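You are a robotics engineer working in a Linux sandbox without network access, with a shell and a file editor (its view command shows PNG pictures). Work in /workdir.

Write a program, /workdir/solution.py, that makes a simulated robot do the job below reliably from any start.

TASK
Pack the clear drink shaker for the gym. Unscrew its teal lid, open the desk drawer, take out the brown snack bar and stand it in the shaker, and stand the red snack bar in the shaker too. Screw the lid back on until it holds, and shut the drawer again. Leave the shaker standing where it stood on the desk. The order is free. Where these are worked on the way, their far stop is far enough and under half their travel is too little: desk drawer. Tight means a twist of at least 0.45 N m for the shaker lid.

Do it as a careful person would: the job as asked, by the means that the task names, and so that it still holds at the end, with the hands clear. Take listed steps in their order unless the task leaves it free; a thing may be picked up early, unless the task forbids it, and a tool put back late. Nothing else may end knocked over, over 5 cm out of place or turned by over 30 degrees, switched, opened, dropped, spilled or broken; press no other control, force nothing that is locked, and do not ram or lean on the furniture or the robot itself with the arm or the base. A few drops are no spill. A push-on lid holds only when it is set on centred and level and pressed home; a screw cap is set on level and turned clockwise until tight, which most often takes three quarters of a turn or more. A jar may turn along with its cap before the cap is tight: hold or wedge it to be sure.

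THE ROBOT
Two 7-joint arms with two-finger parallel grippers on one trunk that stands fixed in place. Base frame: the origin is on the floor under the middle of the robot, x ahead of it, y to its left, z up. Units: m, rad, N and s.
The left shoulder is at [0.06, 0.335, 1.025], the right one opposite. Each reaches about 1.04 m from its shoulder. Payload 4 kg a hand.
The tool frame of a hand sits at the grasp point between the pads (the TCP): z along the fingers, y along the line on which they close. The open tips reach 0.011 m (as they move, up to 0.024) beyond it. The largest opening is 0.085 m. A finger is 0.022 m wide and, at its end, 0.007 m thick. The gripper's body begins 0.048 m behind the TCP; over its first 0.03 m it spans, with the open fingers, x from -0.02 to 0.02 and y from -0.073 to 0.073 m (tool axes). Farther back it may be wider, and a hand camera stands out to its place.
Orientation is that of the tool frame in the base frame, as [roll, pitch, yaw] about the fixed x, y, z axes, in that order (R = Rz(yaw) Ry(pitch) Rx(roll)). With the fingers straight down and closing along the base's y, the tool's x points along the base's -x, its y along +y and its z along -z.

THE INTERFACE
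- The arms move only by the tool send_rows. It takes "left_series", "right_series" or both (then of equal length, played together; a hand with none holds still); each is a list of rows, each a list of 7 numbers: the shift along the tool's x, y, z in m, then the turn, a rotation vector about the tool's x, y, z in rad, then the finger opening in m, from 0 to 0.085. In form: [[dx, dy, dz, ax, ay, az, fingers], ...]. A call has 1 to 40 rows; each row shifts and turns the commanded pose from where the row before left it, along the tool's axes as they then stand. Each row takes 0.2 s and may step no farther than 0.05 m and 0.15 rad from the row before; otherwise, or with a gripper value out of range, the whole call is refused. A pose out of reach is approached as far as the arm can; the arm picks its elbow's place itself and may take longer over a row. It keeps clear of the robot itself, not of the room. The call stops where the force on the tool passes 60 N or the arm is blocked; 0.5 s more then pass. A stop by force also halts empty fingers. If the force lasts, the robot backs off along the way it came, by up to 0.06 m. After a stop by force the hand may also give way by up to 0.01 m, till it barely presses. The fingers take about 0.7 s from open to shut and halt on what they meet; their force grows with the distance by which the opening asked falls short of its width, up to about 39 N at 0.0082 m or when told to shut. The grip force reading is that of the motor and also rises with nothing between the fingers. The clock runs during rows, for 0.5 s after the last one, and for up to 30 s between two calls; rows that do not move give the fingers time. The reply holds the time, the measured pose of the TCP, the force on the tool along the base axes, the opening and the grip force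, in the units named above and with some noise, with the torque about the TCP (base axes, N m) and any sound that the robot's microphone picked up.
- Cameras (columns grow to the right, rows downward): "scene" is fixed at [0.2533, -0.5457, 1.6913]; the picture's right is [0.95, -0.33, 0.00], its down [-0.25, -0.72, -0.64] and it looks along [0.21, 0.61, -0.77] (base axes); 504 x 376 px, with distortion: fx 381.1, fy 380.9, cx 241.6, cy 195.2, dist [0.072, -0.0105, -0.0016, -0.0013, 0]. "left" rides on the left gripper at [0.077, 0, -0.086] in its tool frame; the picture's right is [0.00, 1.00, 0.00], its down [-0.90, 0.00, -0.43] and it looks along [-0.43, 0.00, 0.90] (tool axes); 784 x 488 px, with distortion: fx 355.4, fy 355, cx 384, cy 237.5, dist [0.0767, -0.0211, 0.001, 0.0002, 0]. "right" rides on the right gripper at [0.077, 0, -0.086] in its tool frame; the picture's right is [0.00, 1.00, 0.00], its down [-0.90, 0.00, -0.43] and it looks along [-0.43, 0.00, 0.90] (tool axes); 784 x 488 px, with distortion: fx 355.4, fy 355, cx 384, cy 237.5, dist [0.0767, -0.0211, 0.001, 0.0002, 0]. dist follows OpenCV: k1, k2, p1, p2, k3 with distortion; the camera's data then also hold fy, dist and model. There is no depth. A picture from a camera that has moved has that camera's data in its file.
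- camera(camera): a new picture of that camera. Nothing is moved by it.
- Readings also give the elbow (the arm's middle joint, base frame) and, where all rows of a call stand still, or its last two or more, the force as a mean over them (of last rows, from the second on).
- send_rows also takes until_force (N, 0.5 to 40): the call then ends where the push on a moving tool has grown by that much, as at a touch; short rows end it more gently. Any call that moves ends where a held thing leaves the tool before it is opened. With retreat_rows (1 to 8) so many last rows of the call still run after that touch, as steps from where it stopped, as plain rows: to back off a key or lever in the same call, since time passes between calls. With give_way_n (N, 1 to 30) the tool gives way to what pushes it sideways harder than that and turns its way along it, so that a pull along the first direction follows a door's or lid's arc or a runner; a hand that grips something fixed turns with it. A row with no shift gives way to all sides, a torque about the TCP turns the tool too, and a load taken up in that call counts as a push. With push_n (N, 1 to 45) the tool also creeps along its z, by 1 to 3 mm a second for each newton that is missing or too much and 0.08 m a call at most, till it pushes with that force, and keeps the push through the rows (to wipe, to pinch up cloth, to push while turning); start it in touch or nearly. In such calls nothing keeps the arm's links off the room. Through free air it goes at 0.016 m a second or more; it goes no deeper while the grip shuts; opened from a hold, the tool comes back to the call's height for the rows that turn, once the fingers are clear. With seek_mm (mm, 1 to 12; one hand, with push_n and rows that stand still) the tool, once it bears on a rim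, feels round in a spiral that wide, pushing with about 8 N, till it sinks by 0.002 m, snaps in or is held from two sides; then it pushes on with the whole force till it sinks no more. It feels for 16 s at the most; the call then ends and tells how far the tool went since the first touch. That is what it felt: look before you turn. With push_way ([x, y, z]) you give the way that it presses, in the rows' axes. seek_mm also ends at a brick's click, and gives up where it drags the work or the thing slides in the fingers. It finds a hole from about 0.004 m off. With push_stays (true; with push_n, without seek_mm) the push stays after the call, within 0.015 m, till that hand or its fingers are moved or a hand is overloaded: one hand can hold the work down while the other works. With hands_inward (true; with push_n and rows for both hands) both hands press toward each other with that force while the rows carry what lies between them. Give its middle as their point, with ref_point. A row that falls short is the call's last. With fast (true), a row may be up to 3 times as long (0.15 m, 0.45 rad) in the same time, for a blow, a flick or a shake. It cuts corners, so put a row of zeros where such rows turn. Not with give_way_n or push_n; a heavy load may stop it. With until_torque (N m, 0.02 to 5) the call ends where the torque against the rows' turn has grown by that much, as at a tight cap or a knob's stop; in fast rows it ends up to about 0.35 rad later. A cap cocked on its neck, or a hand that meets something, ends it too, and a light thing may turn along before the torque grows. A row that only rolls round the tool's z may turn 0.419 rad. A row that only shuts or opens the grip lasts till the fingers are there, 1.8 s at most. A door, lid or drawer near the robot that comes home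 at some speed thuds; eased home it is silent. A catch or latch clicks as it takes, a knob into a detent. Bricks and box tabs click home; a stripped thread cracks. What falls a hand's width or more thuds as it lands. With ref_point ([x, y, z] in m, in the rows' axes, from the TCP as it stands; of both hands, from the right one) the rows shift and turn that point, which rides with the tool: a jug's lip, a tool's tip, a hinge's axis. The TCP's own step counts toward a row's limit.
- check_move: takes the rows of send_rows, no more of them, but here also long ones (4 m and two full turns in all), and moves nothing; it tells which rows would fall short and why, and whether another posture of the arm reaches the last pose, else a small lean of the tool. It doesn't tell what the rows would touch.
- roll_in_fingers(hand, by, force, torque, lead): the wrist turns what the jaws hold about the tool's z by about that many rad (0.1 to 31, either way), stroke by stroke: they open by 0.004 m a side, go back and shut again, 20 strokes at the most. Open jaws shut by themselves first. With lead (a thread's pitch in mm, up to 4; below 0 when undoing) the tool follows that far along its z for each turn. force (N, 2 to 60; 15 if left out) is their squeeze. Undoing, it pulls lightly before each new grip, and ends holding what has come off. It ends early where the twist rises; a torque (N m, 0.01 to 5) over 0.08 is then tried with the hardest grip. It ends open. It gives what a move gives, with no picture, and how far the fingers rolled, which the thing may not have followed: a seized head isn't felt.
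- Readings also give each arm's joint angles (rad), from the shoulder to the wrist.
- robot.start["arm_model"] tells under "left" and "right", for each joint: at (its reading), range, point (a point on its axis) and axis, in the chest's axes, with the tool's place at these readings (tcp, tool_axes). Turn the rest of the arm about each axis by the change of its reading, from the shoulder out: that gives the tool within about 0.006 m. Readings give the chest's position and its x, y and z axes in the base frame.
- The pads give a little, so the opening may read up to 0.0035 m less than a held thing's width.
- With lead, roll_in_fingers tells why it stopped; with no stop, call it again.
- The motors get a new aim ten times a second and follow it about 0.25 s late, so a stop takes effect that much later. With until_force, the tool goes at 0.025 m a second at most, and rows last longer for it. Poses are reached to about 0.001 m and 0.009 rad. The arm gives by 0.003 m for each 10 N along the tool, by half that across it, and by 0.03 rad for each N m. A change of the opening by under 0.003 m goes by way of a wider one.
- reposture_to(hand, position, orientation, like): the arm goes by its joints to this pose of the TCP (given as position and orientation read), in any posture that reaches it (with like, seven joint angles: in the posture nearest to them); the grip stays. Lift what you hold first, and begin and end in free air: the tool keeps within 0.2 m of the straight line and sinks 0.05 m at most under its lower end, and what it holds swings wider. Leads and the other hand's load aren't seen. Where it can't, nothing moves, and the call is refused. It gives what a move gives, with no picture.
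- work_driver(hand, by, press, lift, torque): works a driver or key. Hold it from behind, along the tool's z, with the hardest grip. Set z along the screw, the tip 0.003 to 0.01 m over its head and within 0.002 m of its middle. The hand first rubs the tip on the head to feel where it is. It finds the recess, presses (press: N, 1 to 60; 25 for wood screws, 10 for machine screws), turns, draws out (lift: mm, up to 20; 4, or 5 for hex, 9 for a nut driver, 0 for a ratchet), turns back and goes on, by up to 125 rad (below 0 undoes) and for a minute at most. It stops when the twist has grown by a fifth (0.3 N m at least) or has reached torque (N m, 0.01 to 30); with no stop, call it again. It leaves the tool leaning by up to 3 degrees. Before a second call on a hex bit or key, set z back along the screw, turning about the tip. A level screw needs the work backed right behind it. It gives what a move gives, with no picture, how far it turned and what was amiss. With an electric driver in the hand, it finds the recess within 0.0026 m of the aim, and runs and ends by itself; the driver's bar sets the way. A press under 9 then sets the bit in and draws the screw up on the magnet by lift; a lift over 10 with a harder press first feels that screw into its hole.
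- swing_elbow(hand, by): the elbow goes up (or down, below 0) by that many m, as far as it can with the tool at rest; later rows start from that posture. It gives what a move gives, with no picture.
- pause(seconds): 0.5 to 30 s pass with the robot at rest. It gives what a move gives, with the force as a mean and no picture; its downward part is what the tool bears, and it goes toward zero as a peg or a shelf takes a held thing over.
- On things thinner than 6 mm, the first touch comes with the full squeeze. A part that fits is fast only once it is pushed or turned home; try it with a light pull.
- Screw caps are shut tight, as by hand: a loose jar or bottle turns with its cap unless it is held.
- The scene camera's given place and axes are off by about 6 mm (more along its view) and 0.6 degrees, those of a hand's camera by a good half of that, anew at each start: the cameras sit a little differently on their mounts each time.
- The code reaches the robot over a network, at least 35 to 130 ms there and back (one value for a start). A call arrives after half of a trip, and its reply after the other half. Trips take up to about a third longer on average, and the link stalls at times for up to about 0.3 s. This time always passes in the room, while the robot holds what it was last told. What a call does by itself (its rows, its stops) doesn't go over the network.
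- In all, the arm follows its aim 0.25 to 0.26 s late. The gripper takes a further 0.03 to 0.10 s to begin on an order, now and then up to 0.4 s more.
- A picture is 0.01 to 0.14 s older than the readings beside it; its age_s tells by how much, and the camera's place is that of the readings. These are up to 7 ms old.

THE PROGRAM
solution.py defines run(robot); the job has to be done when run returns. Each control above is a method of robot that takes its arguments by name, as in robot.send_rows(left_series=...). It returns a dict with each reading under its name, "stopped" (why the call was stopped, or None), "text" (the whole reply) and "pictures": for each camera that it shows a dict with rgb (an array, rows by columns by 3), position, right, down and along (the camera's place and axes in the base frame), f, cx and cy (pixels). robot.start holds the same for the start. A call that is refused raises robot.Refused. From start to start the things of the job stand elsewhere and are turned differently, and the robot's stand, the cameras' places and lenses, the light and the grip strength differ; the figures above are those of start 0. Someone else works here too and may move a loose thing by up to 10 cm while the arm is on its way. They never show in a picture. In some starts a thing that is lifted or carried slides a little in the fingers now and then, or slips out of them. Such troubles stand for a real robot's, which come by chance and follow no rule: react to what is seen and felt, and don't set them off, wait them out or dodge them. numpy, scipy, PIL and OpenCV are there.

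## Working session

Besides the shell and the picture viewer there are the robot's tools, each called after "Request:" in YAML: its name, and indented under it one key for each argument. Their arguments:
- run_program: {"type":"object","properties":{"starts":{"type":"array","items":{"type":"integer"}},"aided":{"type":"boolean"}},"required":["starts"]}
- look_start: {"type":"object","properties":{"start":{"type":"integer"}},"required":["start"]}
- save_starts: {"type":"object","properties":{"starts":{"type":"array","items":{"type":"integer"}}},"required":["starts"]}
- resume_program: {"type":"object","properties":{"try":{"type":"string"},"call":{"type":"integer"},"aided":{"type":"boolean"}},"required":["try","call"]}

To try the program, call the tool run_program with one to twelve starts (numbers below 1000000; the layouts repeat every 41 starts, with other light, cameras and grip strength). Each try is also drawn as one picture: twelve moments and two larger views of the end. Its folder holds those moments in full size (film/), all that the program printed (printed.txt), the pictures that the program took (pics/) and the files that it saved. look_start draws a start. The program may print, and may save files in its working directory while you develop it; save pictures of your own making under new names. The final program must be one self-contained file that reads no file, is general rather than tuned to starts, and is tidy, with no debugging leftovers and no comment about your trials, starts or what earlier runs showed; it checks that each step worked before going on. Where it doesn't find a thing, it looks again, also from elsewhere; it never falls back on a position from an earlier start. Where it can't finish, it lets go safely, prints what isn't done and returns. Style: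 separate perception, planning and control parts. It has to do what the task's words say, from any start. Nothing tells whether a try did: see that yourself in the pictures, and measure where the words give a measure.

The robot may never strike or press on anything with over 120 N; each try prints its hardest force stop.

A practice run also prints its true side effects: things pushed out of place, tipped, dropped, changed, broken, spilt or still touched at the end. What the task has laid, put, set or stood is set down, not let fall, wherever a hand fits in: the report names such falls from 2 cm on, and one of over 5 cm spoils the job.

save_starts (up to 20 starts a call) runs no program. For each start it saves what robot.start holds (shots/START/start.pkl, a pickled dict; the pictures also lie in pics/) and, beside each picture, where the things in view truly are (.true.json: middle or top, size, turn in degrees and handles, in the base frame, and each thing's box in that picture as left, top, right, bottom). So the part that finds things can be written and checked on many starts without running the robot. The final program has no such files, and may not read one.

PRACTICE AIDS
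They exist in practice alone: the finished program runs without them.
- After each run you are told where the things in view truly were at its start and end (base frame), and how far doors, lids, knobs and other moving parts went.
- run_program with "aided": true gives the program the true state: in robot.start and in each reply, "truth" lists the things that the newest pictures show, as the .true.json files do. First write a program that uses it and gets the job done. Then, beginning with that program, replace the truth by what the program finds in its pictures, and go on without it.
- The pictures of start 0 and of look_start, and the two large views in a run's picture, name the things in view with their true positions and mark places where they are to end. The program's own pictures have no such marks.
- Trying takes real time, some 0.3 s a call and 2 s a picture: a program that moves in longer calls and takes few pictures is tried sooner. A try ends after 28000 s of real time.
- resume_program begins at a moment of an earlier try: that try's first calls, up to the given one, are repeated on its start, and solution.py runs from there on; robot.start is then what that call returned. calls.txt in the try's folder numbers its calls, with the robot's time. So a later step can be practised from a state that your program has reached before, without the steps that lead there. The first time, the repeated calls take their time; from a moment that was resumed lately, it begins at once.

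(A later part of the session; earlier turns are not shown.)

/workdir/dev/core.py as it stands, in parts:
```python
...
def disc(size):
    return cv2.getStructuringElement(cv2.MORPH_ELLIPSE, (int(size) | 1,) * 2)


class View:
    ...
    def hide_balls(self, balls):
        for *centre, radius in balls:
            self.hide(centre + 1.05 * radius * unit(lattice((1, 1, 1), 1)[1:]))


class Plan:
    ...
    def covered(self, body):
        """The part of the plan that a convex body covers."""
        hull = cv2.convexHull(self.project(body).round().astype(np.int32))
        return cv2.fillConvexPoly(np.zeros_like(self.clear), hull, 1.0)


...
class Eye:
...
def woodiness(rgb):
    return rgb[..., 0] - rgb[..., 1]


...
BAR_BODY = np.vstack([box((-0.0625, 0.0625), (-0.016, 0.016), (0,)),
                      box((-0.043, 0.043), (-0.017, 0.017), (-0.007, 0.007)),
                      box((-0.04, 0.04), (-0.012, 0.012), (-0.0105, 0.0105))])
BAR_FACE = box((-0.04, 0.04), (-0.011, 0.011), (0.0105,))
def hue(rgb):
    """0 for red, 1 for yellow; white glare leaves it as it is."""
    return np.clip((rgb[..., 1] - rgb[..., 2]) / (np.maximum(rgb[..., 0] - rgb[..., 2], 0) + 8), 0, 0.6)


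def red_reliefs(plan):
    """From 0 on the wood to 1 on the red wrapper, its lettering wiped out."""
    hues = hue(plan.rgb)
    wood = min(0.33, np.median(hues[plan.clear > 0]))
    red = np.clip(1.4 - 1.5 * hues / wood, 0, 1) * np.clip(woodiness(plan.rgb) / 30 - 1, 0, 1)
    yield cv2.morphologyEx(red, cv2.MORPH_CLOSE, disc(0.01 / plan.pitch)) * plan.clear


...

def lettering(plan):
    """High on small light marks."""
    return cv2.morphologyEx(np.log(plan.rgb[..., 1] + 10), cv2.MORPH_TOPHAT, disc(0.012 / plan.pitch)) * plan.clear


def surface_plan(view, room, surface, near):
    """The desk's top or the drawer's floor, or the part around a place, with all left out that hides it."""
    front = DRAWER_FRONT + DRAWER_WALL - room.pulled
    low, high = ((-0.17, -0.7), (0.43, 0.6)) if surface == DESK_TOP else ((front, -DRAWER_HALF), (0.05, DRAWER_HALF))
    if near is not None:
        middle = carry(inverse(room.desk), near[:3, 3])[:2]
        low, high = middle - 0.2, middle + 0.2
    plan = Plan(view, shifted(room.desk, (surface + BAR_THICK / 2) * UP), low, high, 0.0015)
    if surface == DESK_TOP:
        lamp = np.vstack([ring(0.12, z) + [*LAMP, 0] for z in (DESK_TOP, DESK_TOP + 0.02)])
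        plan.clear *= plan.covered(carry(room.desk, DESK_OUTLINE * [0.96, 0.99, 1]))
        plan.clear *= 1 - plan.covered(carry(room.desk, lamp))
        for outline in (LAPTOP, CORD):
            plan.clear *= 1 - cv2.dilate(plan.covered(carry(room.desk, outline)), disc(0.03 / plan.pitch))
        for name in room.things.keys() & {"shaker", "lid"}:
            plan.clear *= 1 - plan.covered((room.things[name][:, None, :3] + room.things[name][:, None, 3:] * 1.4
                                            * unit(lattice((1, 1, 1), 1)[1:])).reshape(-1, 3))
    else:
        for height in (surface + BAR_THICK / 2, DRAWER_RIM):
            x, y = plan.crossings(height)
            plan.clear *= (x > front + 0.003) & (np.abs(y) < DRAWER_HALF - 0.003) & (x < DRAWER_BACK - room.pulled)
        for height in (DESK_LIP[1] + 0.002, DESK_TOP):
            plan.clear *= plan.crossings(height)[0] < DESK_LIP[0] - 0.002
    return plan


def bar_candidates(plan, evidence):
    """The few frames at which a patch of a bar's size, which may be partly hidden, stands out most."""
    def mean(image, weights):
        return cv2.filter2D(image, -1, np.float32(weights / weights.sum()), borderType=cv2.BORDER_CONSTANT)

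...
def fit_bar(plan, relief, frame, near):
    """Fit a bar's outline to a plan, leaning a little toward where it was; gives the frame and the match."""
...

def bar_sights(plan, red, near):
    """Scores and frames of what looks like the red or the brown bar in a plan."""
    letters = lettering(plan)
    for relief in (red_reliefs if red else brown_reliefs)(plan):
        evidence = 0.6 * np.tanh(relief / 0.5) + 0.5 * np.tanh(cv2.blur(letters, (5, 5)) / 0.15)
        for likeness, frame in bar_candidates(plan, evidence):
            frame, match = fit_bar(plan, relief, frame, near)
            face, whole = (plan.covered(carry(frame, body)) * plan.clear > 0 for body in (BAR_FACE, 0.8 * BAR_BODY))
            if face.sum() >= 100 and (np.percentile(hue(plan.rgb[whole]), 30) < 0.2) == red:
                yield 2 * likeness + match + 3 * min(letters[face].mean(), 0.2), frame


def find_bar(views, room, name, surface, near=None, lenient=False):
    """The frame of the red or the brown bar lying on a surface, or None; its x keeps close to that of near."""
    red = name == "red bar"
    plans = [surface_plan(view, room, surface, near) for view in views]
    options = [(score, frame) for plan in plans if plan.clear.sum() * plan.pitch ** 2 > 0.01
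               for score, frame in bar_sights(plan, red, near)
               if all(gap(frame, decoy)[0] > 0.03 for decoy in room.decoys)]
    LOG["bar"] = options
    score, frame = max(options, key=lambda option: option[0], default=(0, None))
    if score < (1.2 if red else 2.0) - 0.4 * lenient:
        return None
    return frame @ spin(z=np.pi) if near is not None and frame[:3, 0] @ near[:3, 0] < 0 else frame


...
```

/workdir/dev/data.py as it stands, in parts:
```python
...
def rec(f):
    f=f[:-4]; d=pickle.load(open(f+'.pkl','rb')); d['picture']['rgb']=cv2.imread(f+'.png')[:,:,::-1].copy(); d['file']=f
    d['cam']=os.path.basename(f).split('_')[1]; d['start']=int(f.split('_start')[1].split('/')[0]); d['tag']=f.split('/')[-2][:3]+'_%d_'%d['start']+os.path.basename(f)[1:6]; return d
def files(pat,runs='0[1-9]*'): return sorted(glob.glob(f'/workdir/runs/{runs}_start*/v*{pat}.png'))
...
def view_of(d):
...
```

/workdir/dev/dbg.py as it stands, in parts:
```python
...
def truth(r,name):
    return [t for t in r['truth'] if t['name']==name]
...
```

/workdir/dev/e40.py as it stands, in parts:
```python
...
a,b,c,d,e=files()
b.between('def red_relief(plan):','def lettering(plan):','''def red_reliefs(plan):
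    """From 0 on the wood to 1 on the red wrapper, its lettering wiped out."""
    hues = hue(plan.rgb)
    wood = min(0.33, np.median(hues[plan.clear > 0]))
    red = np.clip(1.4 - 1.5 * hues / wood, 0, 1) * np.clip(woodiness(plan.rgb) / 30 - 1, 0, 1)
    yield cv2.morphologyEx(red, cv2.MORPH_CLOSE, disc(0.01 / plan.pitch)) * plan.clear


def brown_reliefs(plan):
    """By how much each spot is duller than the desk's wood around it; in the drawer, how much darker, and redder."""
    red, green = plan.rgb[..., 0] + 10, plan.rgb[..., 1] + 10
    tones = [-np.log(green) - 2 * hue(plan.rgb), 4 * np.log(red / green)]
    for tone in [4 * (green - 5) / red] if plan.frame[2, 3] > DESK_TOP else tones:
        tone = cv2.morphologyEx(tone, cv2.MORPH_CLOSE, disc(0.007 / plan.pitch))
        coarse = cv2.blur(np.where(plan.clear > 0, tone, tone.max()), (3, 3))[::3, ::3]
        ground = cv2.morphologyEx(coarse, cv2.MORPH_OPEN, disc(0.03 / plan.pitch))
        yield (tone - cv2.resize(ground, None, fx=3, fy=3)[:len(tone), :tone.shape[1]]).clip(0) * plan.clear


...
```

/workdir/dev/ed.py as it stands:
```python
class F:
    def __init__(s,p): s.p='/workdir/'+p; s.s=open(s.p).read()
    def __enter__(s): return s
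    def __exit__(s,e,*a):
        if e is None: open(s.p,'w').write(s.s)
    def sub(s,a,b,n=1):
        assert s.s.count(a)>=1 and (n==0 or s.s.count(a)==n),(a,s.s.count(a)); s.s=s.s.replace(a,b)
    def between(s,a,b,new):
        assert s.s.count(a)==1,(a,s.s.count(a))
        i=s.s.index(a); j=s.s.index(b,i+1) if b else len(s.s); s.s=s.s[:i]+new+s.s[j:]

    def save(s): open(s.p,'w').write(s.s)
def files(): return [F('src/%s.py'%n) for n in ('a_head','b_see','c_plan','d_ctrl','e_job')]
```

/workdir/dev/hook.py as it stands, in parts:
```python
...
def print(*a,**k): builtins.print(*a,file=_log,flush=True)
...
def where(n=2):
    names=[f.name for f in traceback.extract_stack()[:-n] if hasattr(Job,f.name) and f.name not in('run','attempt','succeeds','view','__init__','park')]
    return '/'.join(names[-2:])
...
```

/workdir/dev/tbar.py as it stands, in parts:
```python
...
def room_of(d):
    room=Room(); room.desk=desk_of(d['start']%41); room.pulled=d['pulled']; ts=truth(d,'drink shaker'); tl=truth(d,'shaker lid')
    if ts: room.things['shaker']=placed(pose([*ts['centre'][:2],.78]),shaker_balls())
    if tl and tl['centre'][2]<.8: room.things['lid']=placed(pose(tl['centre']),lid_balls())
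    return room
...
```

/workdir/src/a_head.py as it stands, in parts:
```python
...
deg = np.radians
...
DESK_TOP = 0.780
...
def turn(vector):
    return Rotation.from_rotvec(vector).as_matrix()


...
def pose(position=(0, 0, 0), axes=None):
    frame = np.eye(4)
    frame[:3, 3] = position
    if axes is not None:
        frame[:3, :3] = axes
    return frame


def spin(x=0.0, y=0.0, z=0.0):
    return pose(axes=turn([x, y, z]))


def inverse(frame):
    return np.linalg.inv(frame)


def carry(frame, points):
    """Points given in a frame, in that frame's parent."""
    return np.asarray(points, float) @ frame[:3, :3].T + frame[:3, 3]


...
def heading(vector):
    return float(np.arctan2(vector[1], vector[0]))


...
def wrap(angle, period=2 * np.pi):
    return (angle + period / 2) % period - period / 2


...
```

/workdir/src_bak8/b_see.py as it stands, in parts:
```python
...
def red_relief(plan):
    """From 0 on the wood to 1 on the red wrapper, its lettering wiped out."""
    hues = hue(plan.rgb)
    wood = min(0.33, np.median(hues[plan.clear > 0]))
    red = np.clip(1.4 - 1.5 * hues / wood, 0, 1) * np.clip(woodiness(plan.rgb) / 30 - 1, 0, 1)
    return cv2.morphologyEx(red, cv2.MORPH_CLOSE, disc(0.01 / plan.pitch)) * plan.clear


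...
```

View /workdir/pics/m.png

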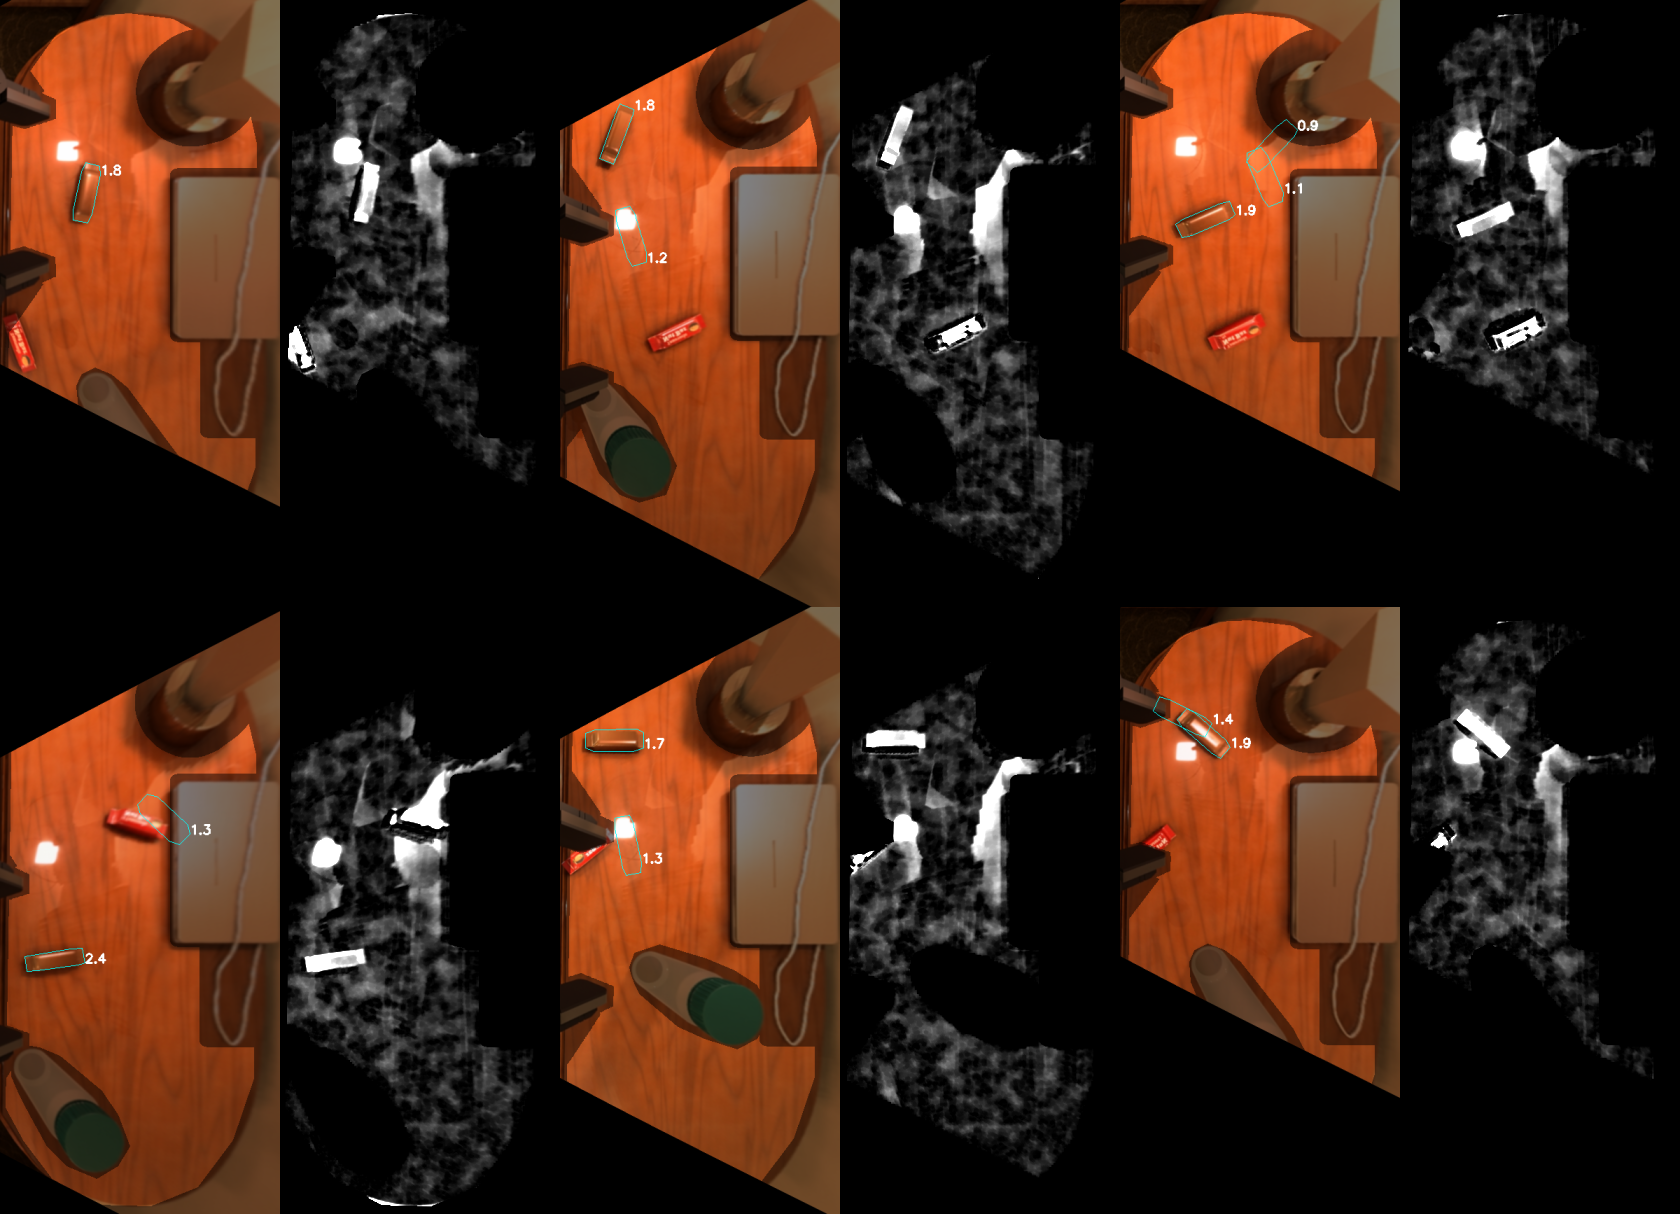

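```bash
cd /workdir/dev; cat > tb3.py <<'EOF'
from tbar import *
import multiprocessing as mp, core
def reliefs(which):
    def f(plan):
        red, green = plan.rgb[..., 0] + 10, plan.rgb[..., 1] + 10
        tone={0:-np.log(green) - 2 * hue(plan.rgb),1:4*np.log(red/green),2:-.5*np.log(green)-hue(plan.rgb)+2*np.log(red/green),3:-6*hue(plan.rgb)}[which]
        tone = cv2.morphologyEx(tone, cv2.MORPH_CLOSE, disc(0.007 / plan.pitch))
        coarse = cv2.blur(np.where(plan.clear > 0, tone, tone.max()), (3, 3))[::3, ::3]
        ground = cv2.morphologyEx(coarse, cv2.MORPH_OPEN, disc(0.03 / plan.pitch))
        yield (tone - cv2.resize(ground, None, fx=3, fy=3)[:len(tone), :tone.shape[1]]).clip(0) * plan.clear
    return f
def one(f):
    d=rec(f)
    if d['cam']=='scene' or not d['truth'] or 'red bar' not in d['packed'] or d['pulled']<.1: return None
    sf=.646; t=truth(d,'snack bar',lambda t:abs(t['centre'][2]-sf-.0105)<.004); v=view_of(d); v.hide_balls(d['other']); room=room_of(d)
    T=t and pose(t['centre'],turn([0,0,deg(t['yaw'])])); close='close_in' in f
    if close and (t is None or np.linalg.norm(T[:3,3]-d['tool'][:3,3])>.19): return None
    rng=np.random.default_rng(int(d['tag'].split('_')[2])); near=T@pose([*rng.normal(0,.005,2),0])@spin(z=rng.normal(0,.07)) if close else None
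    p=surface_plan(v,room,sf,near); vis=0
    if t: c=p.covered(carry(T,BAR_BODY)); vis=(c*p.clear).sum()/max(1,c.sum())
    out=[]
    for w in range(4):
        core.brown_reliefs=reliefs(w); sc,b=max(bar_sights(p,False,near),key=lambda o:o[0],default=(0,None))
        E=inverse(T)@b if t and b is not None else None
        out.append([close,vis,sc,*([*(E[:2,3]*1000),np.degrees(wrap(heading(E[:3,0]),np.pi))] if E is not None else [999]*3)])
    return d['tag'],out
if __name__=='__main__':
    cv2.setNumThreads(1)
    fs=[f for pat in('take_bar-close_in','drawer_views*') for f in files(pat,'0[34]*')]
    R=[r for r in mp.Pool(2).map(one,fs,8) if r]; pickle.dump(R,open('/tmp/tb3.pkl','wb')); A=np.array([r[1] for r in R],float)
    for w in ([0],[1],[2],[3],[0,1],[1,2]):
        B=A[:,w]; B=B[np.arange(len(B)),B[:,:,2].argmax(1)]
        for cl in(0,1):
            m=B[B[:,0]==cl]; e=np.abs(m[:,3:]); ok=(e<(35,22,25)).all(1); v=m[:,1]>.6
            print(w,cl,len(m),'wrong',(~ok&v).sum(),'true sc',np.percentile(m[ok&v,2],[0,10,50]).round(2),'false sc',np.sort(m[~ok,2])[-3:].round(2),'bad',((e>(13,7,9)).any(1)&v).sum(),'p50',np.percentile(e[ok],50,axis=0).round(1),'p90',np.percentile(e[ok],90,axis=0).round(1))
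EOF
time python3 tb3.py
```

```text
[0] 0 78 wrong 4 true sc [1.66 1.94 2.57] false sc [1.76 1.96 2.  ] bad 18 p50 [2.7 2.7 1.1] p90 [ 9.  10.3  8.5]
[0] 1 104 wrong 0 true sc [1.54 2.29 2.69] false sc [] bad 11 p50 [2.6 2.1 1.5] p90 [9.7 5.6 6.6]
[1] 0 78 wrong 1 true sc [1.51 1.94 2.45] false sc [0.84 1.65 1.81] bad 6 p50 [1.8 1.3 1. ] p90 [9.  3.7 5.5]
[1] 1 104 wrong 0 true sc [1.4  2.23 2.68] false sc [] bad 3 p50 [1.7 0.9 0.5] p90 [5.7 2.5 1.7]
[2] 0 78 wrong 2 true sc [1.57 1.84 2.6 ] false sc [1.5  1.81 1.85] bad 8 p50 [2.  1.8 1. ] p90 [9.4 7.3 5.5]
[2] 1 104 wrong 0 true sc [1.44 2.25 2.74] false sc [] bad 5 p50 [1.8 1.1 1. ] p90 [8.3 4.1 3.8]
[3] 0 78 wrong 1 true sc [1.54 1.69 2.36] false sc [1.32 1.43 1.82] bad 13 p50 [1.7 2.1 1.5] p90 [7.9 8.9 7.4]
[3] 1 104 wrong 1 true sc [1.73 2.09 2.59] false sc [1.31] bad 5 p50 [1.8 1.5 1. ] p90 [7.3 4.1 4.1]
[0, 1] 0 78 wrong 1 true sc [1.66 2.   2.57] false sc [1.45 1.46 1.68] bad 10 p50 [2.5 2.  1.2] p90 [8.9 8.5 6.5]
[0, 1] 1 104 wrong 0 true sc [1.54 2.29 2.79] false sc [] bad 7 p50 [1.9 1.3 0.7] p90 [8.6 4.6 3. ]
[1, 2] 0 78 wrong 0 true sc [1.6  1.88 2.6 ] false sc [1.06 1.5 ] bad 6 p50 [1.9 1.6 0.9] p90 [9.9 4.9 5.3]
[1, 2] 1 104 wrong 0 true sc [1.44 2.25 2.76] false sc [] bad 4 p50 [1.8 0.9 0.8] p90 [8.3 3.1 2.7]
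real	1m42.653s
user	3m14.562s
sys	0m6.226s
```

```bash
cd /workdir/dev; cat > e42.py <<'EOF'
from ed import *
a,b,c,d,e=files()
b.between('def red_reliefs(plan):','def lettering(plan):','''def red_relief(plan):
    """From 0 on the wood to 1 on the red wrapper, its lettering wiped out."""
    hues = hue(plan.rgb)
    wood = min(0.33, np.median(hues[plan.clear > 0]))
    red = np.clip(1.4 - 1.5 * hues / wood, 0, 1) * np.clip(woodiness(plan.rgb) / 30 - 1, 0, 1)
    return cv2.morphologyEx(red, cv2.MORPH_CLOSE, disc(0.01 / plan.pitch)) * plan.clear


def brown_relief(plan):
    """By how much each spot is less red than the desk's top around it, or redder than the inside of the drawer."""
    tone = (-4 if plan.frame[2, 3] > DESK_TOP else 5) * np.log((plan.rgb[..., 0] + 10) / (plan.rgb[..., 1] + 6))
    tone = cv2.morphologyEx(tone, cv2.MORPH_CLOSE, disc(0.007 / plan.pitch))
    coarse = cv2.blur(np.where(plan.clear > 0, tone, tone.max()), (3, 3))[::3, ::3]
    ground = cv2.morphologyEx(coarse, cv2.MORPH_OPEN, disc(0.03 / plan.pitch))
    return (tone - cv2.resize(ground, None, fx=3, fy=3)[:len(tone), :tone.shape[1]]).clip(0) * plan.clear


''')
b.between('def bar_sights(','def find_bar(','''def bar_sights(plan, red, near):
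    """Scores and frames of what looks like the red or the brown bar in a plan."""
    relief, letters = (red_relief if red else brown_relief)(plan), lettering(plan)
    evidence = 0.6 * np.tanh(relief / 0.5) + 0.5 * np.tanh(cv2.blur(letters, (5, 5)) / 0.15)
    for likeness, frame in bar_candidates(plan, evidence):
        frame, match = fit_bar(plan, relief, frame, near)
        face, whole = (plan.covered(carry(frame, body)) * plan.clear > 0 for body in (BAR_FACE, 0.8 * BAR_BODY))
        if face.sum() >= 100 and (np.percentile(hue(plan.rgb[whole]), 30) < 0.2) == red:
            yield 2 * likeness + match + 3 * min(letters[face].mean(), 0.2), frame


''')
b.sub('''    if score < (1.2 if red else 2.0) - 0.4 * lenient:
''','''    sure, doubtful = (1.2, 0.8) if red else (1.85, 1.55) if surface == DESK_TOP else (1.95, 1.5)
    if score < (doubtful if lenient else sure):
''')
b.sub('[:, None, 3:] * 1.4','[:, None, 3:] * 1.3')
b.save()
EOF
python3 e42.py; cd ..; ./build; cd dev; python3 ev54.py; sed -i 's/tone={0:.*\[which\]/tone={0:4*np.log(red\/green),1:5*np.log(red\/(green-4)),2:6*np.log(red\/green),3:7*np.log(red\/(green-4))}[which]/; s/for w in (\[0\],\[1\],\[2\],\[3\],\[0,1\],\[1,2\])/for w in ([0],[1],[2],[3])/' tb3.py; python3 tb3.py
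```

```text
b book down close 28 good [1.61 2.21 2.75] bad [1.58 2.05 2.13] wins 0.89 err90 [15.  3.  2.]
b book down near 37 good [1.4  1.87 2.04] bad [1.4  1.68 2.04] wins 0.89 err90 [17. 14.  3.]
b book up close 12 good [2.71 2.95 3.19] bad [2.2  2.46 2.48] wins 1.00 err90 [12.  4.  1.]
b book up near 16 good [2.47 2.62 2.76] bad [1.69 2.01 2.12] wins 1.00 err90 [11. 14.  3.]
b desk down close 14 good [1.94 1.99 2.47] bad [1.51 1.64 1.7 ] wins 1.00 err90 [1. 1. 1.]
b desk down far 37 good [0.   1.43 1.74] bad [1.12 1.56 2.27] wins 0.70 err90 [14. 12. 12.]
b desk down near 27 good [0.83 1.81 2.14] bad [1.09 1.48 1.74] wins 0.89 err90 [3. 9. 4.]
b desk up close 10 good [2.47 2.79 3.3 ] bad [1.72 2.13 2.14] wins 1.00 err90 [3. 1. 1.]
b desk up far 21 good [1.25 1.76 2.88] bad [1.18 1.73 1.8 ] wins 0.81 err90 [13. 11. 11.]
b desk up near 16 good [0.81 2.49 2.93] bad [1.3  1.62 1.67] wins 0.88 err90 [3. 7. 5.]
b floor up close 23 good [2.18 2.6  2.84] bad [1.63 2.07 2.37] wins 1.00 err90 [10.  2.  4.]
b floor up far 5 good [0.   1.38 1.9 ] bad [1.62 1.67 1.67] wins 0.40 err90 [16. 18. 18.]
b floor up near 20 good [1.74 2.41 2.84] bad [1.5  1.71 1.89] wins 0.90 err90 [4. 6. 3.]
r book down close 16 good [2.02 2.62 2.94] bad [1.34 1.6  1.72] wins 1.00 err90 [17.  1.  1.]
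r book down near 21 good [2.25 2.36 2.43] bad [1.36 1.85 1.91] wins 1.00 err90 [15. 12.  2.]
r desk up close 8 good [2.5  3.11 3.31] bad [1.89 1.97 1.99] wins 1.00 err90 [2. 1. 2.]
r desk up far 11 good [1.57 1.92 2.64] bad [1.18 1.64 1.72] wins 0.91 err90 [17. 13.  7.]
[0] 0 78 wrong 2 true sc [1.64 2.02 2.56] false sc [1.81 1.83 1.92] bad 8 p50 [2.2 1.5 0.9] p90 [9.  6.5 5.5]
[0] 1 104 wrong 0 true sc [1.57 2.33 2.75] false sc [] bad 6 p50 [2.  1.  0.6] p90 [7.8 2.5 3.1]
[1] 0 78 wrong 2 true sc [1.64 2.02 2.56] false sc [1.81 1.83 1.92] bad 8 p50 [2.2 1.5 0.9] p90 [9.  6.5 5.5]
[1] 1 104 wrong 0 true sc [1.57 2.33 2.75] false sc [] bad 6 p50 [2.  1.  0.6] p90 [7.8 2.5 3.1]
[2] 0 78 wrong 2 true sc [1.64 2.02 2.56] false sc [1.81 1.83 1.92] bad 8 p50 [2.2 1.5 0.9] p90 [9.  6.5 5.5]
[2] 1 104 wrong 0 true sc [1.57 2.33 2.75] false sc [] bad 6 p50 [2.  1.  0.6] p90 [7.8 2.5 3.1]
[3] 0 78 wrong 2 true sc [1.64 2.02 2.56] false sc [1.81 1.83 1.92] bad 8 p50 [2.2 1.5 0.9] p90 [9.  6.5 5.5]
[3] 1 104 wrong 0 true sc [1.57 2.33 2.75] false sc [] bad 6 p50 [2.  1.  0.6] p90 [7.8 2.5 3.1]
```

```bash
cd /workdir/dev; python3 - <<'EOF'
from ed import *
a,b,c,d,e=files()
b.sub('else 5) * np.log((plan.rgb[..., 0] + 10) / (plan.rgb[..., 1] + 6))','else 4) * np.log((plan.rgb[..., 0] + 10) / (plan.rgb[..., 1] + 10))')
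b.sub('''    sure, doubtful = (1.2, 0.8) if red else (1.85, 1.55) if surface == DESK_TOP else (1.95, 1.5)
    if score < (doubtful if lenient else sure):
''','''    if score < (1.2 if red else 1.88) - 0.4 * lenient:
''')
b.save()
EOF
cd ..; ./build; cd dev; python3 ev54.py; (nohup python3 dry2.py 13 15 16 18 19 20 22 23 25 26 > /tmp/dry_a.txt 2>&1 &)
```

```text
b book down close 28 good [1.94 2.38 2.86] bad [1.54 1.89 2.15] wins 1.00 err90 [31.  2.  2.]
b book down near 37 good [1.86 2.03 2.21] bad [1.36 1.66 2.05] wins 0.95 err90 [13. 15.  2.]
b book up close 12 good [2.9  3.1  3.21] bad [2.17 2.52 2.53] wins 1.00 err90 [11.  3.  0.]
b book up near 16 good [2.69 2.77 2.94] bad [1.65 2.04 2.19] wins 1.00 err90 [12. 14.  3.]
b desk down close 14 good [1.94 2.04 2.43] bad [1.49 1.63 1.69] wins 1.00 err90 [1. 1. 1.]
b desk down far 37 good [0.   1.41 1.76] bad [1.03 1.55 2.24] wins 0.78 err90 [15. 15. 12.]
b desk down near 27 good [1.62 1.82 2.2 ] bad [0.   1.57 1.75] wins 0.89 err90 [3. 9. 4.]
b desk up close 10 good [2.48 2.77 3.26] bad [1.75 2.1  2.11] wins 1.00 err90 [4. 2. 2.]
b desk up far 21 good [1.24 1.78 2.87] bad [1.31 1.72 1.79] wins 0.86 err90 [11. 11. 10.]
b desk up near 16 good [0.81 2.58 2.95] bad [1.29 1.59 1.78] wins 0.88 err90 [3. 6. 3.]
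b floor up close 23 good [2.12 2.46 2.75] bad [1.51 1.98 2.35] wins 1.00 err90 [6. 2. 4.]
b floor up far 5 good [0.   1.19 1.77] bad [1.6  1.63 1.63] wins 0.20 err90 [20. 19. 16.]
b floor up near 20 good [1.65 2.32 2.75] bad [1.42 1.71 1.88] wins 0.90 err90 [4. 3. 5.]
r book down close 16 good [2.02 2.62 2.94] bad [1.34 1.6  1.72] wins 1.00 err90 [17.  1.  1.]
r book down near 21 good [2.25 2.36 2.43] bad [1.36 1.85 1.91] wins 1.00 err90 [15. 12.  2.]
r desk up close 8 good [2.5  3.11 3.31] bad [1.89 1.97 1.99] wins 1.00 err90 [2. 1. 2.]
r desk up far 11 good [1.57 1.92 2.64] bad [1.18 1.64 1.72] wins 0.91 err90 [17. 13.  7.]
```

Request:
run_program:
  starts: [341,343,344,346,347,348,350,351,353,354]
  aided: true

```text
start 341: the program ran to its end; ended at 1020 s after 522 calls; force stops 0; side effects: none; picture: runs/055_start341/film.png
truly, at the start (base frame, m): drink shaker middle [0.647, 0.298, 0.864], turned 9.0 degrees; desk drawer middle [0.745, 0.009, 0.661], slid to 0.0 (shut 0.0, open 0.3); snack bar middle [0.87, -0.229, 0.79], turned 17.0 degrees
truly, at the end (base frame, m): drink shaker middle [0.651, 0.297, 0.864], turned 5.0 degrees; desk drawer middle [0.745, 0.009, 0.661], slid to 0.0 (shut 0.0, open 0.3); snack bar middle [0.657, 0.286, 0.843], turned 121.0 degrees; snack bar middle [0.647, 0.306, 0.843], turned -63.0 degrees; shaker lid middle [0.651, 0.297, 0.941], turned 162.0 degrees
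truly, parts that move: desk drawer slides from 0 (shut) to 300 (open) mm: 0 at the start, 0 to 300 on the way, 0 at the end; laptop lid turns from 0 (shut) to 125 (open) degrees: -0 at the start, -0 to -0 on the way, -0 at the end; desk lamp switch slides from 0 (shut) to 4 (open) mm: -0 at the start, -0 to -0 on the way, -0 at the end

start 343: the program ran to its end; ended at 907 s after 462 calls; force stops 0; side effects: none; picture: runs/055_start343/film.png
truly, at the start (base frame, m): drink shaker middle [0.875, 0.159, 0.864], turned -61.0 degrees; desk drawer middle [0.895, 0.059, 0.661], slid to 0.0 (shut 0.0, open 0.3); snack bar middle [0.858, -0.026, 0.79], turned -129.0 degrees
truly, at the end (base frame, m): drink shaker middle [0.878, 0.157, 0.864], turned -57.0 degrees; desk drawer middle [0.895, 0.059, 0.661], slid to 0.0 (shut 0.0, open 0.3); snack bar middle [0.893, 0.168, 0.847], turned 143.0 degrees; snack bar middle [0.868, 0.174, 0.846], turned 120.0 degrees
truly, parts that move: desk drawer slides from 0 (shut) to 300 (open) mm: 0 at the start, 0 to 300 on the way, 0 at the end; laptop lid turns from 0 (shut) to 125 (open) degrees: -0 at the start, -0 to -0 on the way, -0 at the end; desk lamp switch slides from 0 (shut) to 4 (open) mm: -0 at the start, -0 to -0 on the way, -0 at the end

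start 344: the program ran to its end; ended at 910 s after 459 calls; force stops 0; side effects: none; picture: runs/055_start344/film.png
truly, at the start (base frame, m): drink shaker middle [0.912, 0.161, 0.864], turned -164.0 degrees; desk drawer middle [0.803, 0.25, 0.661], slid to 0.0 (shut 0.0, open 0.3); snack bar middle [0.822, 0.399, 0.79], turned -162.0 degrees
truly, at the end (base frame, m): drink shaker middle [0.91, 0.156, 0.864], turned -167.0 degrees; desk drawer middle [0.803, 0.25, 0.661], slid to 0.0 (shut 0.0, open 0.3); snack bar middle [0.927, 0.162, 0.846], turned -106.0 degrees; snack bar middle [0.908, 0.145, 0.845], turned -115.0 degrees
truly, parts that move: desk drawer slides from 0 (shut) to 300 (open) mm: 0 at the start, 0 to 300 on the way, 0 at the end; laptop lid turns from 0 (shut) to 125 (open) degrees: -0 at the start, -0 to -0 on the way, -0 at the end

start 346: the program ran to its end; ended at 932 s after 456 calls; force stops 0; side effects: none; picture: runs/055_start346/film.png
truly, at the start (base frame, m): drink shaker middle [0.795, 0.15, 0.864], turned -89.0 degrees; desk drawer middle [0.845, 0.009, 0.661], slid to 0.0 (shut 0.0, open 0.3); snack bar middle [0.995, 0.073, 0.79], turned -83.0 degrees
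truly, at the end (base frame, m): drink shaker middle [0.794, 0.15, 0.864], turned -84.0 degrees; desk drawer middle [0.845, 0.009, 0.661], slid to 0.0 (shut 0.0, open 0.3); snack bar middle [0.799, 0.137, 0.845], turned -68.0 degrees; snack bar middle [0.79, 0.159, 0.843], turned 119.0 degrees
truly, parts that move: desk drawer slides from 0 (shut) to 300 (open) mm: 0 at the start, 0 to 300 on the way, 0 at the end; laptop lid turns from 0 (shut) to 125 (open) degrees: -0 at the start, -0 to -0 on the way, -0 at the end; desk lamp switch slides from 0 (shut) to 4 (open) mm: -0 at the start, -0 to -0 on the way, -0 at the end

start 347: the program ran to its end; ended at 849 s after 412 calls; force stops 0; side effects: none; picture: runs/055_start347/film.png
truly, at the start (base frame, m): drink shaker middle [0.872, 0.232, 0.864], turned -62.0 degrees; desk drawer middle [0.845, 0.109, 0.661], slid to 0.0 (shut 0.0, open 0.3); snack bar middle [0.827, 0.067, 0.79], turned -98.0 degrees
truly, at the end (base frame, m): drink shaker middle [0.873, 0.229, 0.864], turned -53.0 degrees; desk drawer middle [0.845, 0.109, 0.661], slid to 0.0 (shut 0.0, open 0.3); snack bar middle [0.882, 0.22, 0.843], turned 130.0 degrees; snack bar middle [0.867, 0.236, 0.843], turned 127.0 degrees
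truly, parts that move: desk drawer slides from 0 (shut) to 300 (open) mm: 0 at the start, 0 to 300 on the way, 0 at the end; laptop lid turns from 0 (shut) to 125 (open) degrees: -0 at the start, -0 to -0 on the way, -0 at the end; desk lamp switch slides from 0 (shut) to 4 (open) mm: -0 at the start, -0 to -0 on the way, -0 at the end

start 348: the program ran to its end; ended at 978 s after 458 calls; force stops 0; side effects: none; picture: runs/055_start348/film.png
truly, at the start (base frame, m): drink shaker middle [0.506, 0.764, 0.864], turned 84.0 degrees; desk drawer middle [0.591, 0.603, 0.661], slid to 0.0 (shut 0.0, open 0.3); snack bar middle [0.7, 0.697, 0.79], turned 133.0 degrees; shaker lid middle [0.506, 0.764, 0.941], turned 84.0 degrees
truly, at the end (base frame, m): drink shaker middle [0.512, 0.764, 0.864], turned 83.0 degrees; desk drawer middle [0.591, 0.603, 0.661], slid to 0.0 (shut 0.0, open 0.3); snack bar middle [0.496, 0.753, 0.846], turned 119.0 degrees; snack bar middle [0.518, 0.74, 0.846], turned 104.0 degrees; shaker lid middle [0.512, 0.764, 0.941], turned 103.0 degrees
truly, parts that move: desk drawer slides from 0 (shut) to 300 (open) mm: 0 at the start, 0 to 245.6 on the way, 0 at the end; laptop lid turns from 0 (shut) to 125 (open) degrees: -0 at the start, -0 to -0 on the way, -0 at the end; desk lamp switch slides from 0 (shut) to 4 (open) mm: -0 at the start, -0 to -0 on the way, -0 at the end

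start 350: the program ran to its end; ended at 987 s after 492 calls; force stops 0; side effects: none; picture: runs/055_start350/film.png
truly, at the start (base frame, m): drink shaker middle [0.729, 0.191, 0.864], turned -175.0 degrees; desk drawer middle [0.845, 0.109, 0.661], slid to 0.0 (shut 0.0, open 0.3); snack bar middle [0.939, 0.111, 0.79], turned 148.0 degrees
truly, at the end (base frame, m): drink shaker middle [0.73, 0.19, 0.864], turned -179.0 degrees; desk drawer middle [0.845, 0.109, 0.661], slid to 0.0 (shut 0.0, open 0.3); snack bar middle [0.739, 0.181, 0.843], turned 126.0 degrees; snack bar middle [0.725, 0.198, 0.843], turned -56.0 degrees
truly, parts that move: desk drawer slides from 0 (shut) to 300 (open) mm: 0 at the start, 0 to 300 on the way, 0 at the end; laptop lid turns from 0 (shut) to 125 (open) degrees: -0 at the start, -0 to -0 on the way, -0 at the end; desk lamp switch slides from 0 (shut) to 4 (open) mm: -0 at the start, -0 to -0 on the way, -0 at the end

start 351: the program ran to its end; ended at 916 s after 456 calls; force stops 0; side effects: none; picture: runs/055_start351/film.png
truly, at the start (base frame, m): drink shaker middle [0.852, 0.231, 0.864], turned 82.0 degrees; desk drawer middle [0.795, -0.041, 0.661], slid to 0.0 (shut 0.0, open 0.3); snack bar middle [0.928, -0.184, 0.79], turned 59.0 degrees
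truly, at the end (base frame, m): drink shaker middle [0.857, 0.227, 0.864], turned 78.0 degrees; desk drawer middle [0.795, -0.041, 0.661], slid to 0.0 (shut 0.0, open 0.3); snack bar middle [0.874, 0.229, 0.847], turned -50.0 degrees; snack bar middle [0.849, 0.237, 0.844], turned -46.0 degrees
truly, parts that move: desk drawer slides from 0 (shut) to 300 (open) mm: 0 at the start, 0 to 300 on the way, 0 at the end; desk lamp switch slides from 0 (shut) to 4 (open) mm: -0 at the start, -0 to -0 on the way, -0 at the end; laptop lid turns from 0 (shut) to 125 (open) degrees: -0 at the start, -0 to -0 on the way, -0 at the end

start 353: the program ran to its end; ended at 806 s after 393 calls; force stops 0; side effects: none; picture: runs/055_start353/film.png
truly, at the start (base frame, m): drink shaker middle [0.791, 0.27, 0.864], turned 176.0 degrees; desk drawer middle [0.895, 0.059, 0.661], slid to 0.0 (shut 0.0, open 0.3); snack bar middle [0.802, -0.25, 0.79], turned 59.0 degrees; shaker lid middle [0.791, 0.27, 0.941], turned 176.0 degrees
truly, at the end (base frame, m): drink shaker middle [0.799, 0.267, 0.864], turned 174.0 degrees; desk drawer middle [0.895, 0.059, 0.661], slid to 0.0 (shut 0.0, open 0.3); snack bar middle [0.802, 0.254, 0.845], turned -70.0 degrees; snack bar middle [0.797, 0.275, 0.844], turned -66.0 degrees
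truly, parts that move: desk drawer slides from 0 (shut) to 300 (open) mm: 0 at the start, 0 to 300 on the way, 0 at the end; desk lamp switch slides from 0 (shut) to 4 (open) mm: -0 at the start, -0 to -0 on the way, -0 at the end; laptop lid turns from 0 (shut) to 125 (open) degrees: -0 at the start, -0 to -0 on the way, -0 at the end

start 354: the program ran to its end; ended at 1058 s after 517 calls; force stops 0; side effects: none; picture: runs/055_start354/film.png
truly, at the start (base frame, m): drink shaker middle [0.888, 0.156, 0.864], turned -7.0 degrees; desk drawer middle [0.945, 0.059, 0.661], slid to 0.0 (shut 0.0, open 0.3); snack bar middle [0.854, 0.013, 0.79], turned -155.0 degrees
truly, at the end (base frame, m): drink shaker middle [0.891, 0.154, 0.864], turned 2.0 degrees; desk drawer middle [0.945, 0.059, 0.661], slid to 0.0 (shut 0.0, open 0.3); snack bar middle [0.889, 0.166, 0.844], turned -84.0 degrees; snack bar middle [0.89, 0.143, 0.844], turned 89.0 degrees
truly, parts that move: desk drawer slides from 0 (shut) to 300 (open) mm: 0 at the start, 0 to 300 on the way, 0 at the end; laptop lid turns from 0 (shut) to 125 (open) degrees: -0 at the start, -0 to -0 on the way, -0 at the end; desk lamp switch slides from 0 (shut) to 4 (open) mm: -0 at the start, -0 to -0 on the way, -0 at the end
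```

```bash
cd /workdir; dev/sm2 055 2>&1 | cut -c1-170 | head -150; cat /tmp/dry_a.txt | cut -c1-200
```

```text
## 055_start341
Trouble: the hands find no place to meet.
245    MOVED snack bar (30.0 41.0 0.0) since 244 r send_rows take_bar/grip_bar hand at 0.08
Trouble: the lid sat askew on the neck.
All done.
## 055_start343
Trouble: the hands find no place to meet.
All done.
## 055_start344
116 !! grip_bar/lift_bar the red bar left the left hand | 
Trouble: the red bar left the left hand.
117    MOVED snack bar (-10.0 -4.0 -1.0) since 115 l send_rows let_go hand at 0.05
Trouble: the hands find no place to meet.
267 !! let_go/put_down the brown bar left the left hand | 
Trouble: the brown bar left the left hand.
All done.
## 055_start346
116    MOVED snack bar (-56.0 7.0 1.0) since 115 l send_rows take_bar/drag_bar hand at 0.05
138    MOVED snack bar (8.0 -2.0 1.0) since 137 r send_rows take_bar/grip_bar hand at 0.04
Trouble: the hands find no place to meet.
250 !! let_go/put_down the brown bar left the right hand | 
Trouble: the brown bar left the right hand.
All done.
## 055_start347
All done.
## 055_start348
120   see find_bar take_bar/locate_bar (31.0 36.7 0.5) 71 deg ERR [1.81 1.61] 
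All done.
## 055_start350
108    MOVED snack bar (-57.0 25.0 0.0) since 107 l send_rows take_bar/close_in hand at 0.07
124    MOVED snack bar (2.0 4.0 0.0) since 123 l send_rows take_bar/grip_bar hand at 0.03
164   see shaker_in_fingers present/watch_shaker (10.2 -2.8 -0.1) ERR [0.99 0.46] False
170   see shaker_in_fingers present/watch_shaker (17.1 -6.8 0.3) ERR [0.99 0.56] False
Trouble: the red bar does not go into the shaker.
179   see shaker_in_fingers return_shaker/watch_shaker (11.4 -7.3 -3.7) ERR [1.   0.56] False
All done.
## 055_start351
Trouble: the hands find no place to meet.
250    MOVED snack bar (-14.0 29.0 0.0) since 249 r send_rows take_bar/close_in hand at 0.10
251    MOVED snack bar (-7.0 16.0 0.0) since 250 r camera take_bar/close_in hand at 0.11
252    MOVED snack bar (-11.0 23.0 0.0) since 251 r send_rows pack/take_bar hand at 0.17
All done.
## 055_start353
211 !! hand_over/meet reposture_to was refused: it found no way there; nothing moved | 
292   see find_shaker take_shaker/close_in (6.7 -2.6 0.0) ERR [ 0.75  0.64 -0.  ] 
All done.
## 055_start354
170 !! stand_by/stand_by the red bar left the left hand | stopped (left hand): the held thing left the tool; the commanded pose is
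Trouble: the red bar left the left hand.
Trouble: the hands find no place to meet.
305 !! let_go/put_down the brown bar left the left hand | stopped (left hand): the held thing left the tool; the commanded pose is
Trouble: the brown bar left the left hand.
407 !! stand_by/stand_by reposture_to was refused: it found no way there; nothing moved | 
All done.
2.29 2.17T| 2.30 2.14T| 2.30 2.13T| 2.30 2.14T| 2.30 2.17T| 2.30 2.12T| 2.30 2.14T| 2.30 2.14T| 2.30 2.16T| 2.30 2.13T| 
2 1 1 1 1 1 1 1 1 1 
13 332 18s ker:183/10/0 lid:74/0/0 bar:142/11/25 ho[-0.02  0.06] ho[-0.04  0.04]
15 323 16s ker:64/164/0 lid:63/15/0 bar:109/70/4 ho[-0.17 -0.09] ho[-0.06 -0.21]
16 211 7s ker:54/7/69 lid:4/4/39 bar:127/17/0 ho[-0.15  0.13] ho[-0.07  0.21] FAIL pack('brown bar',): the hands find no place to meet @pack/hand_over/meet/best_meeting
18 241 13s ker:46/64/0 lid:34/4/2 bar:76/56/2 drag drag ho[-0.12 -0.14] ho[-0.06 -0.26] FAIL pack('brown bar',): the hands find no place to meet @pack/hand_over/meet/best_meeting
19 210 11s ker:50/62/0 lid:4/3/32 bar:73/57/1 ho[-0.12 -0.04] ho[-0.06 -0.26] FAIL pack('brown bar',): the hands find no place to meet @pack/hand_over/meet/best_meeting
20 345 15s ker:48/41/175 lid:5/4/79 bar:72/31/84 ho[-0.13 -0.39] drag ho[-0.13 -0.39]
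22 210 12s ker:40/75/0 lid:29/4/0 bar:112/24/0 ho[-0.07 -0.27] ho[-0.06 -0.16] FAIL pack('brown bar',): the hands find no place to meet @pack/hand_over/meet/best_meeting
23 340 19s ker:115/115/0 lid:36/44/2 bar:163/32/4 ho[-0.07  0.01] ho[-0.07  0.01]
25 318 20s ker:12/210/0 lid:55/12/3 bar:145/31/9 ho[-0.04  0.  ] ho[-0.05 -0.02]
26 332 18s ker:28/213/0 lid:63/14/1 bar:152/37/10 ho[-0.09 -0.19] ho[-0.09 -0.19]
```

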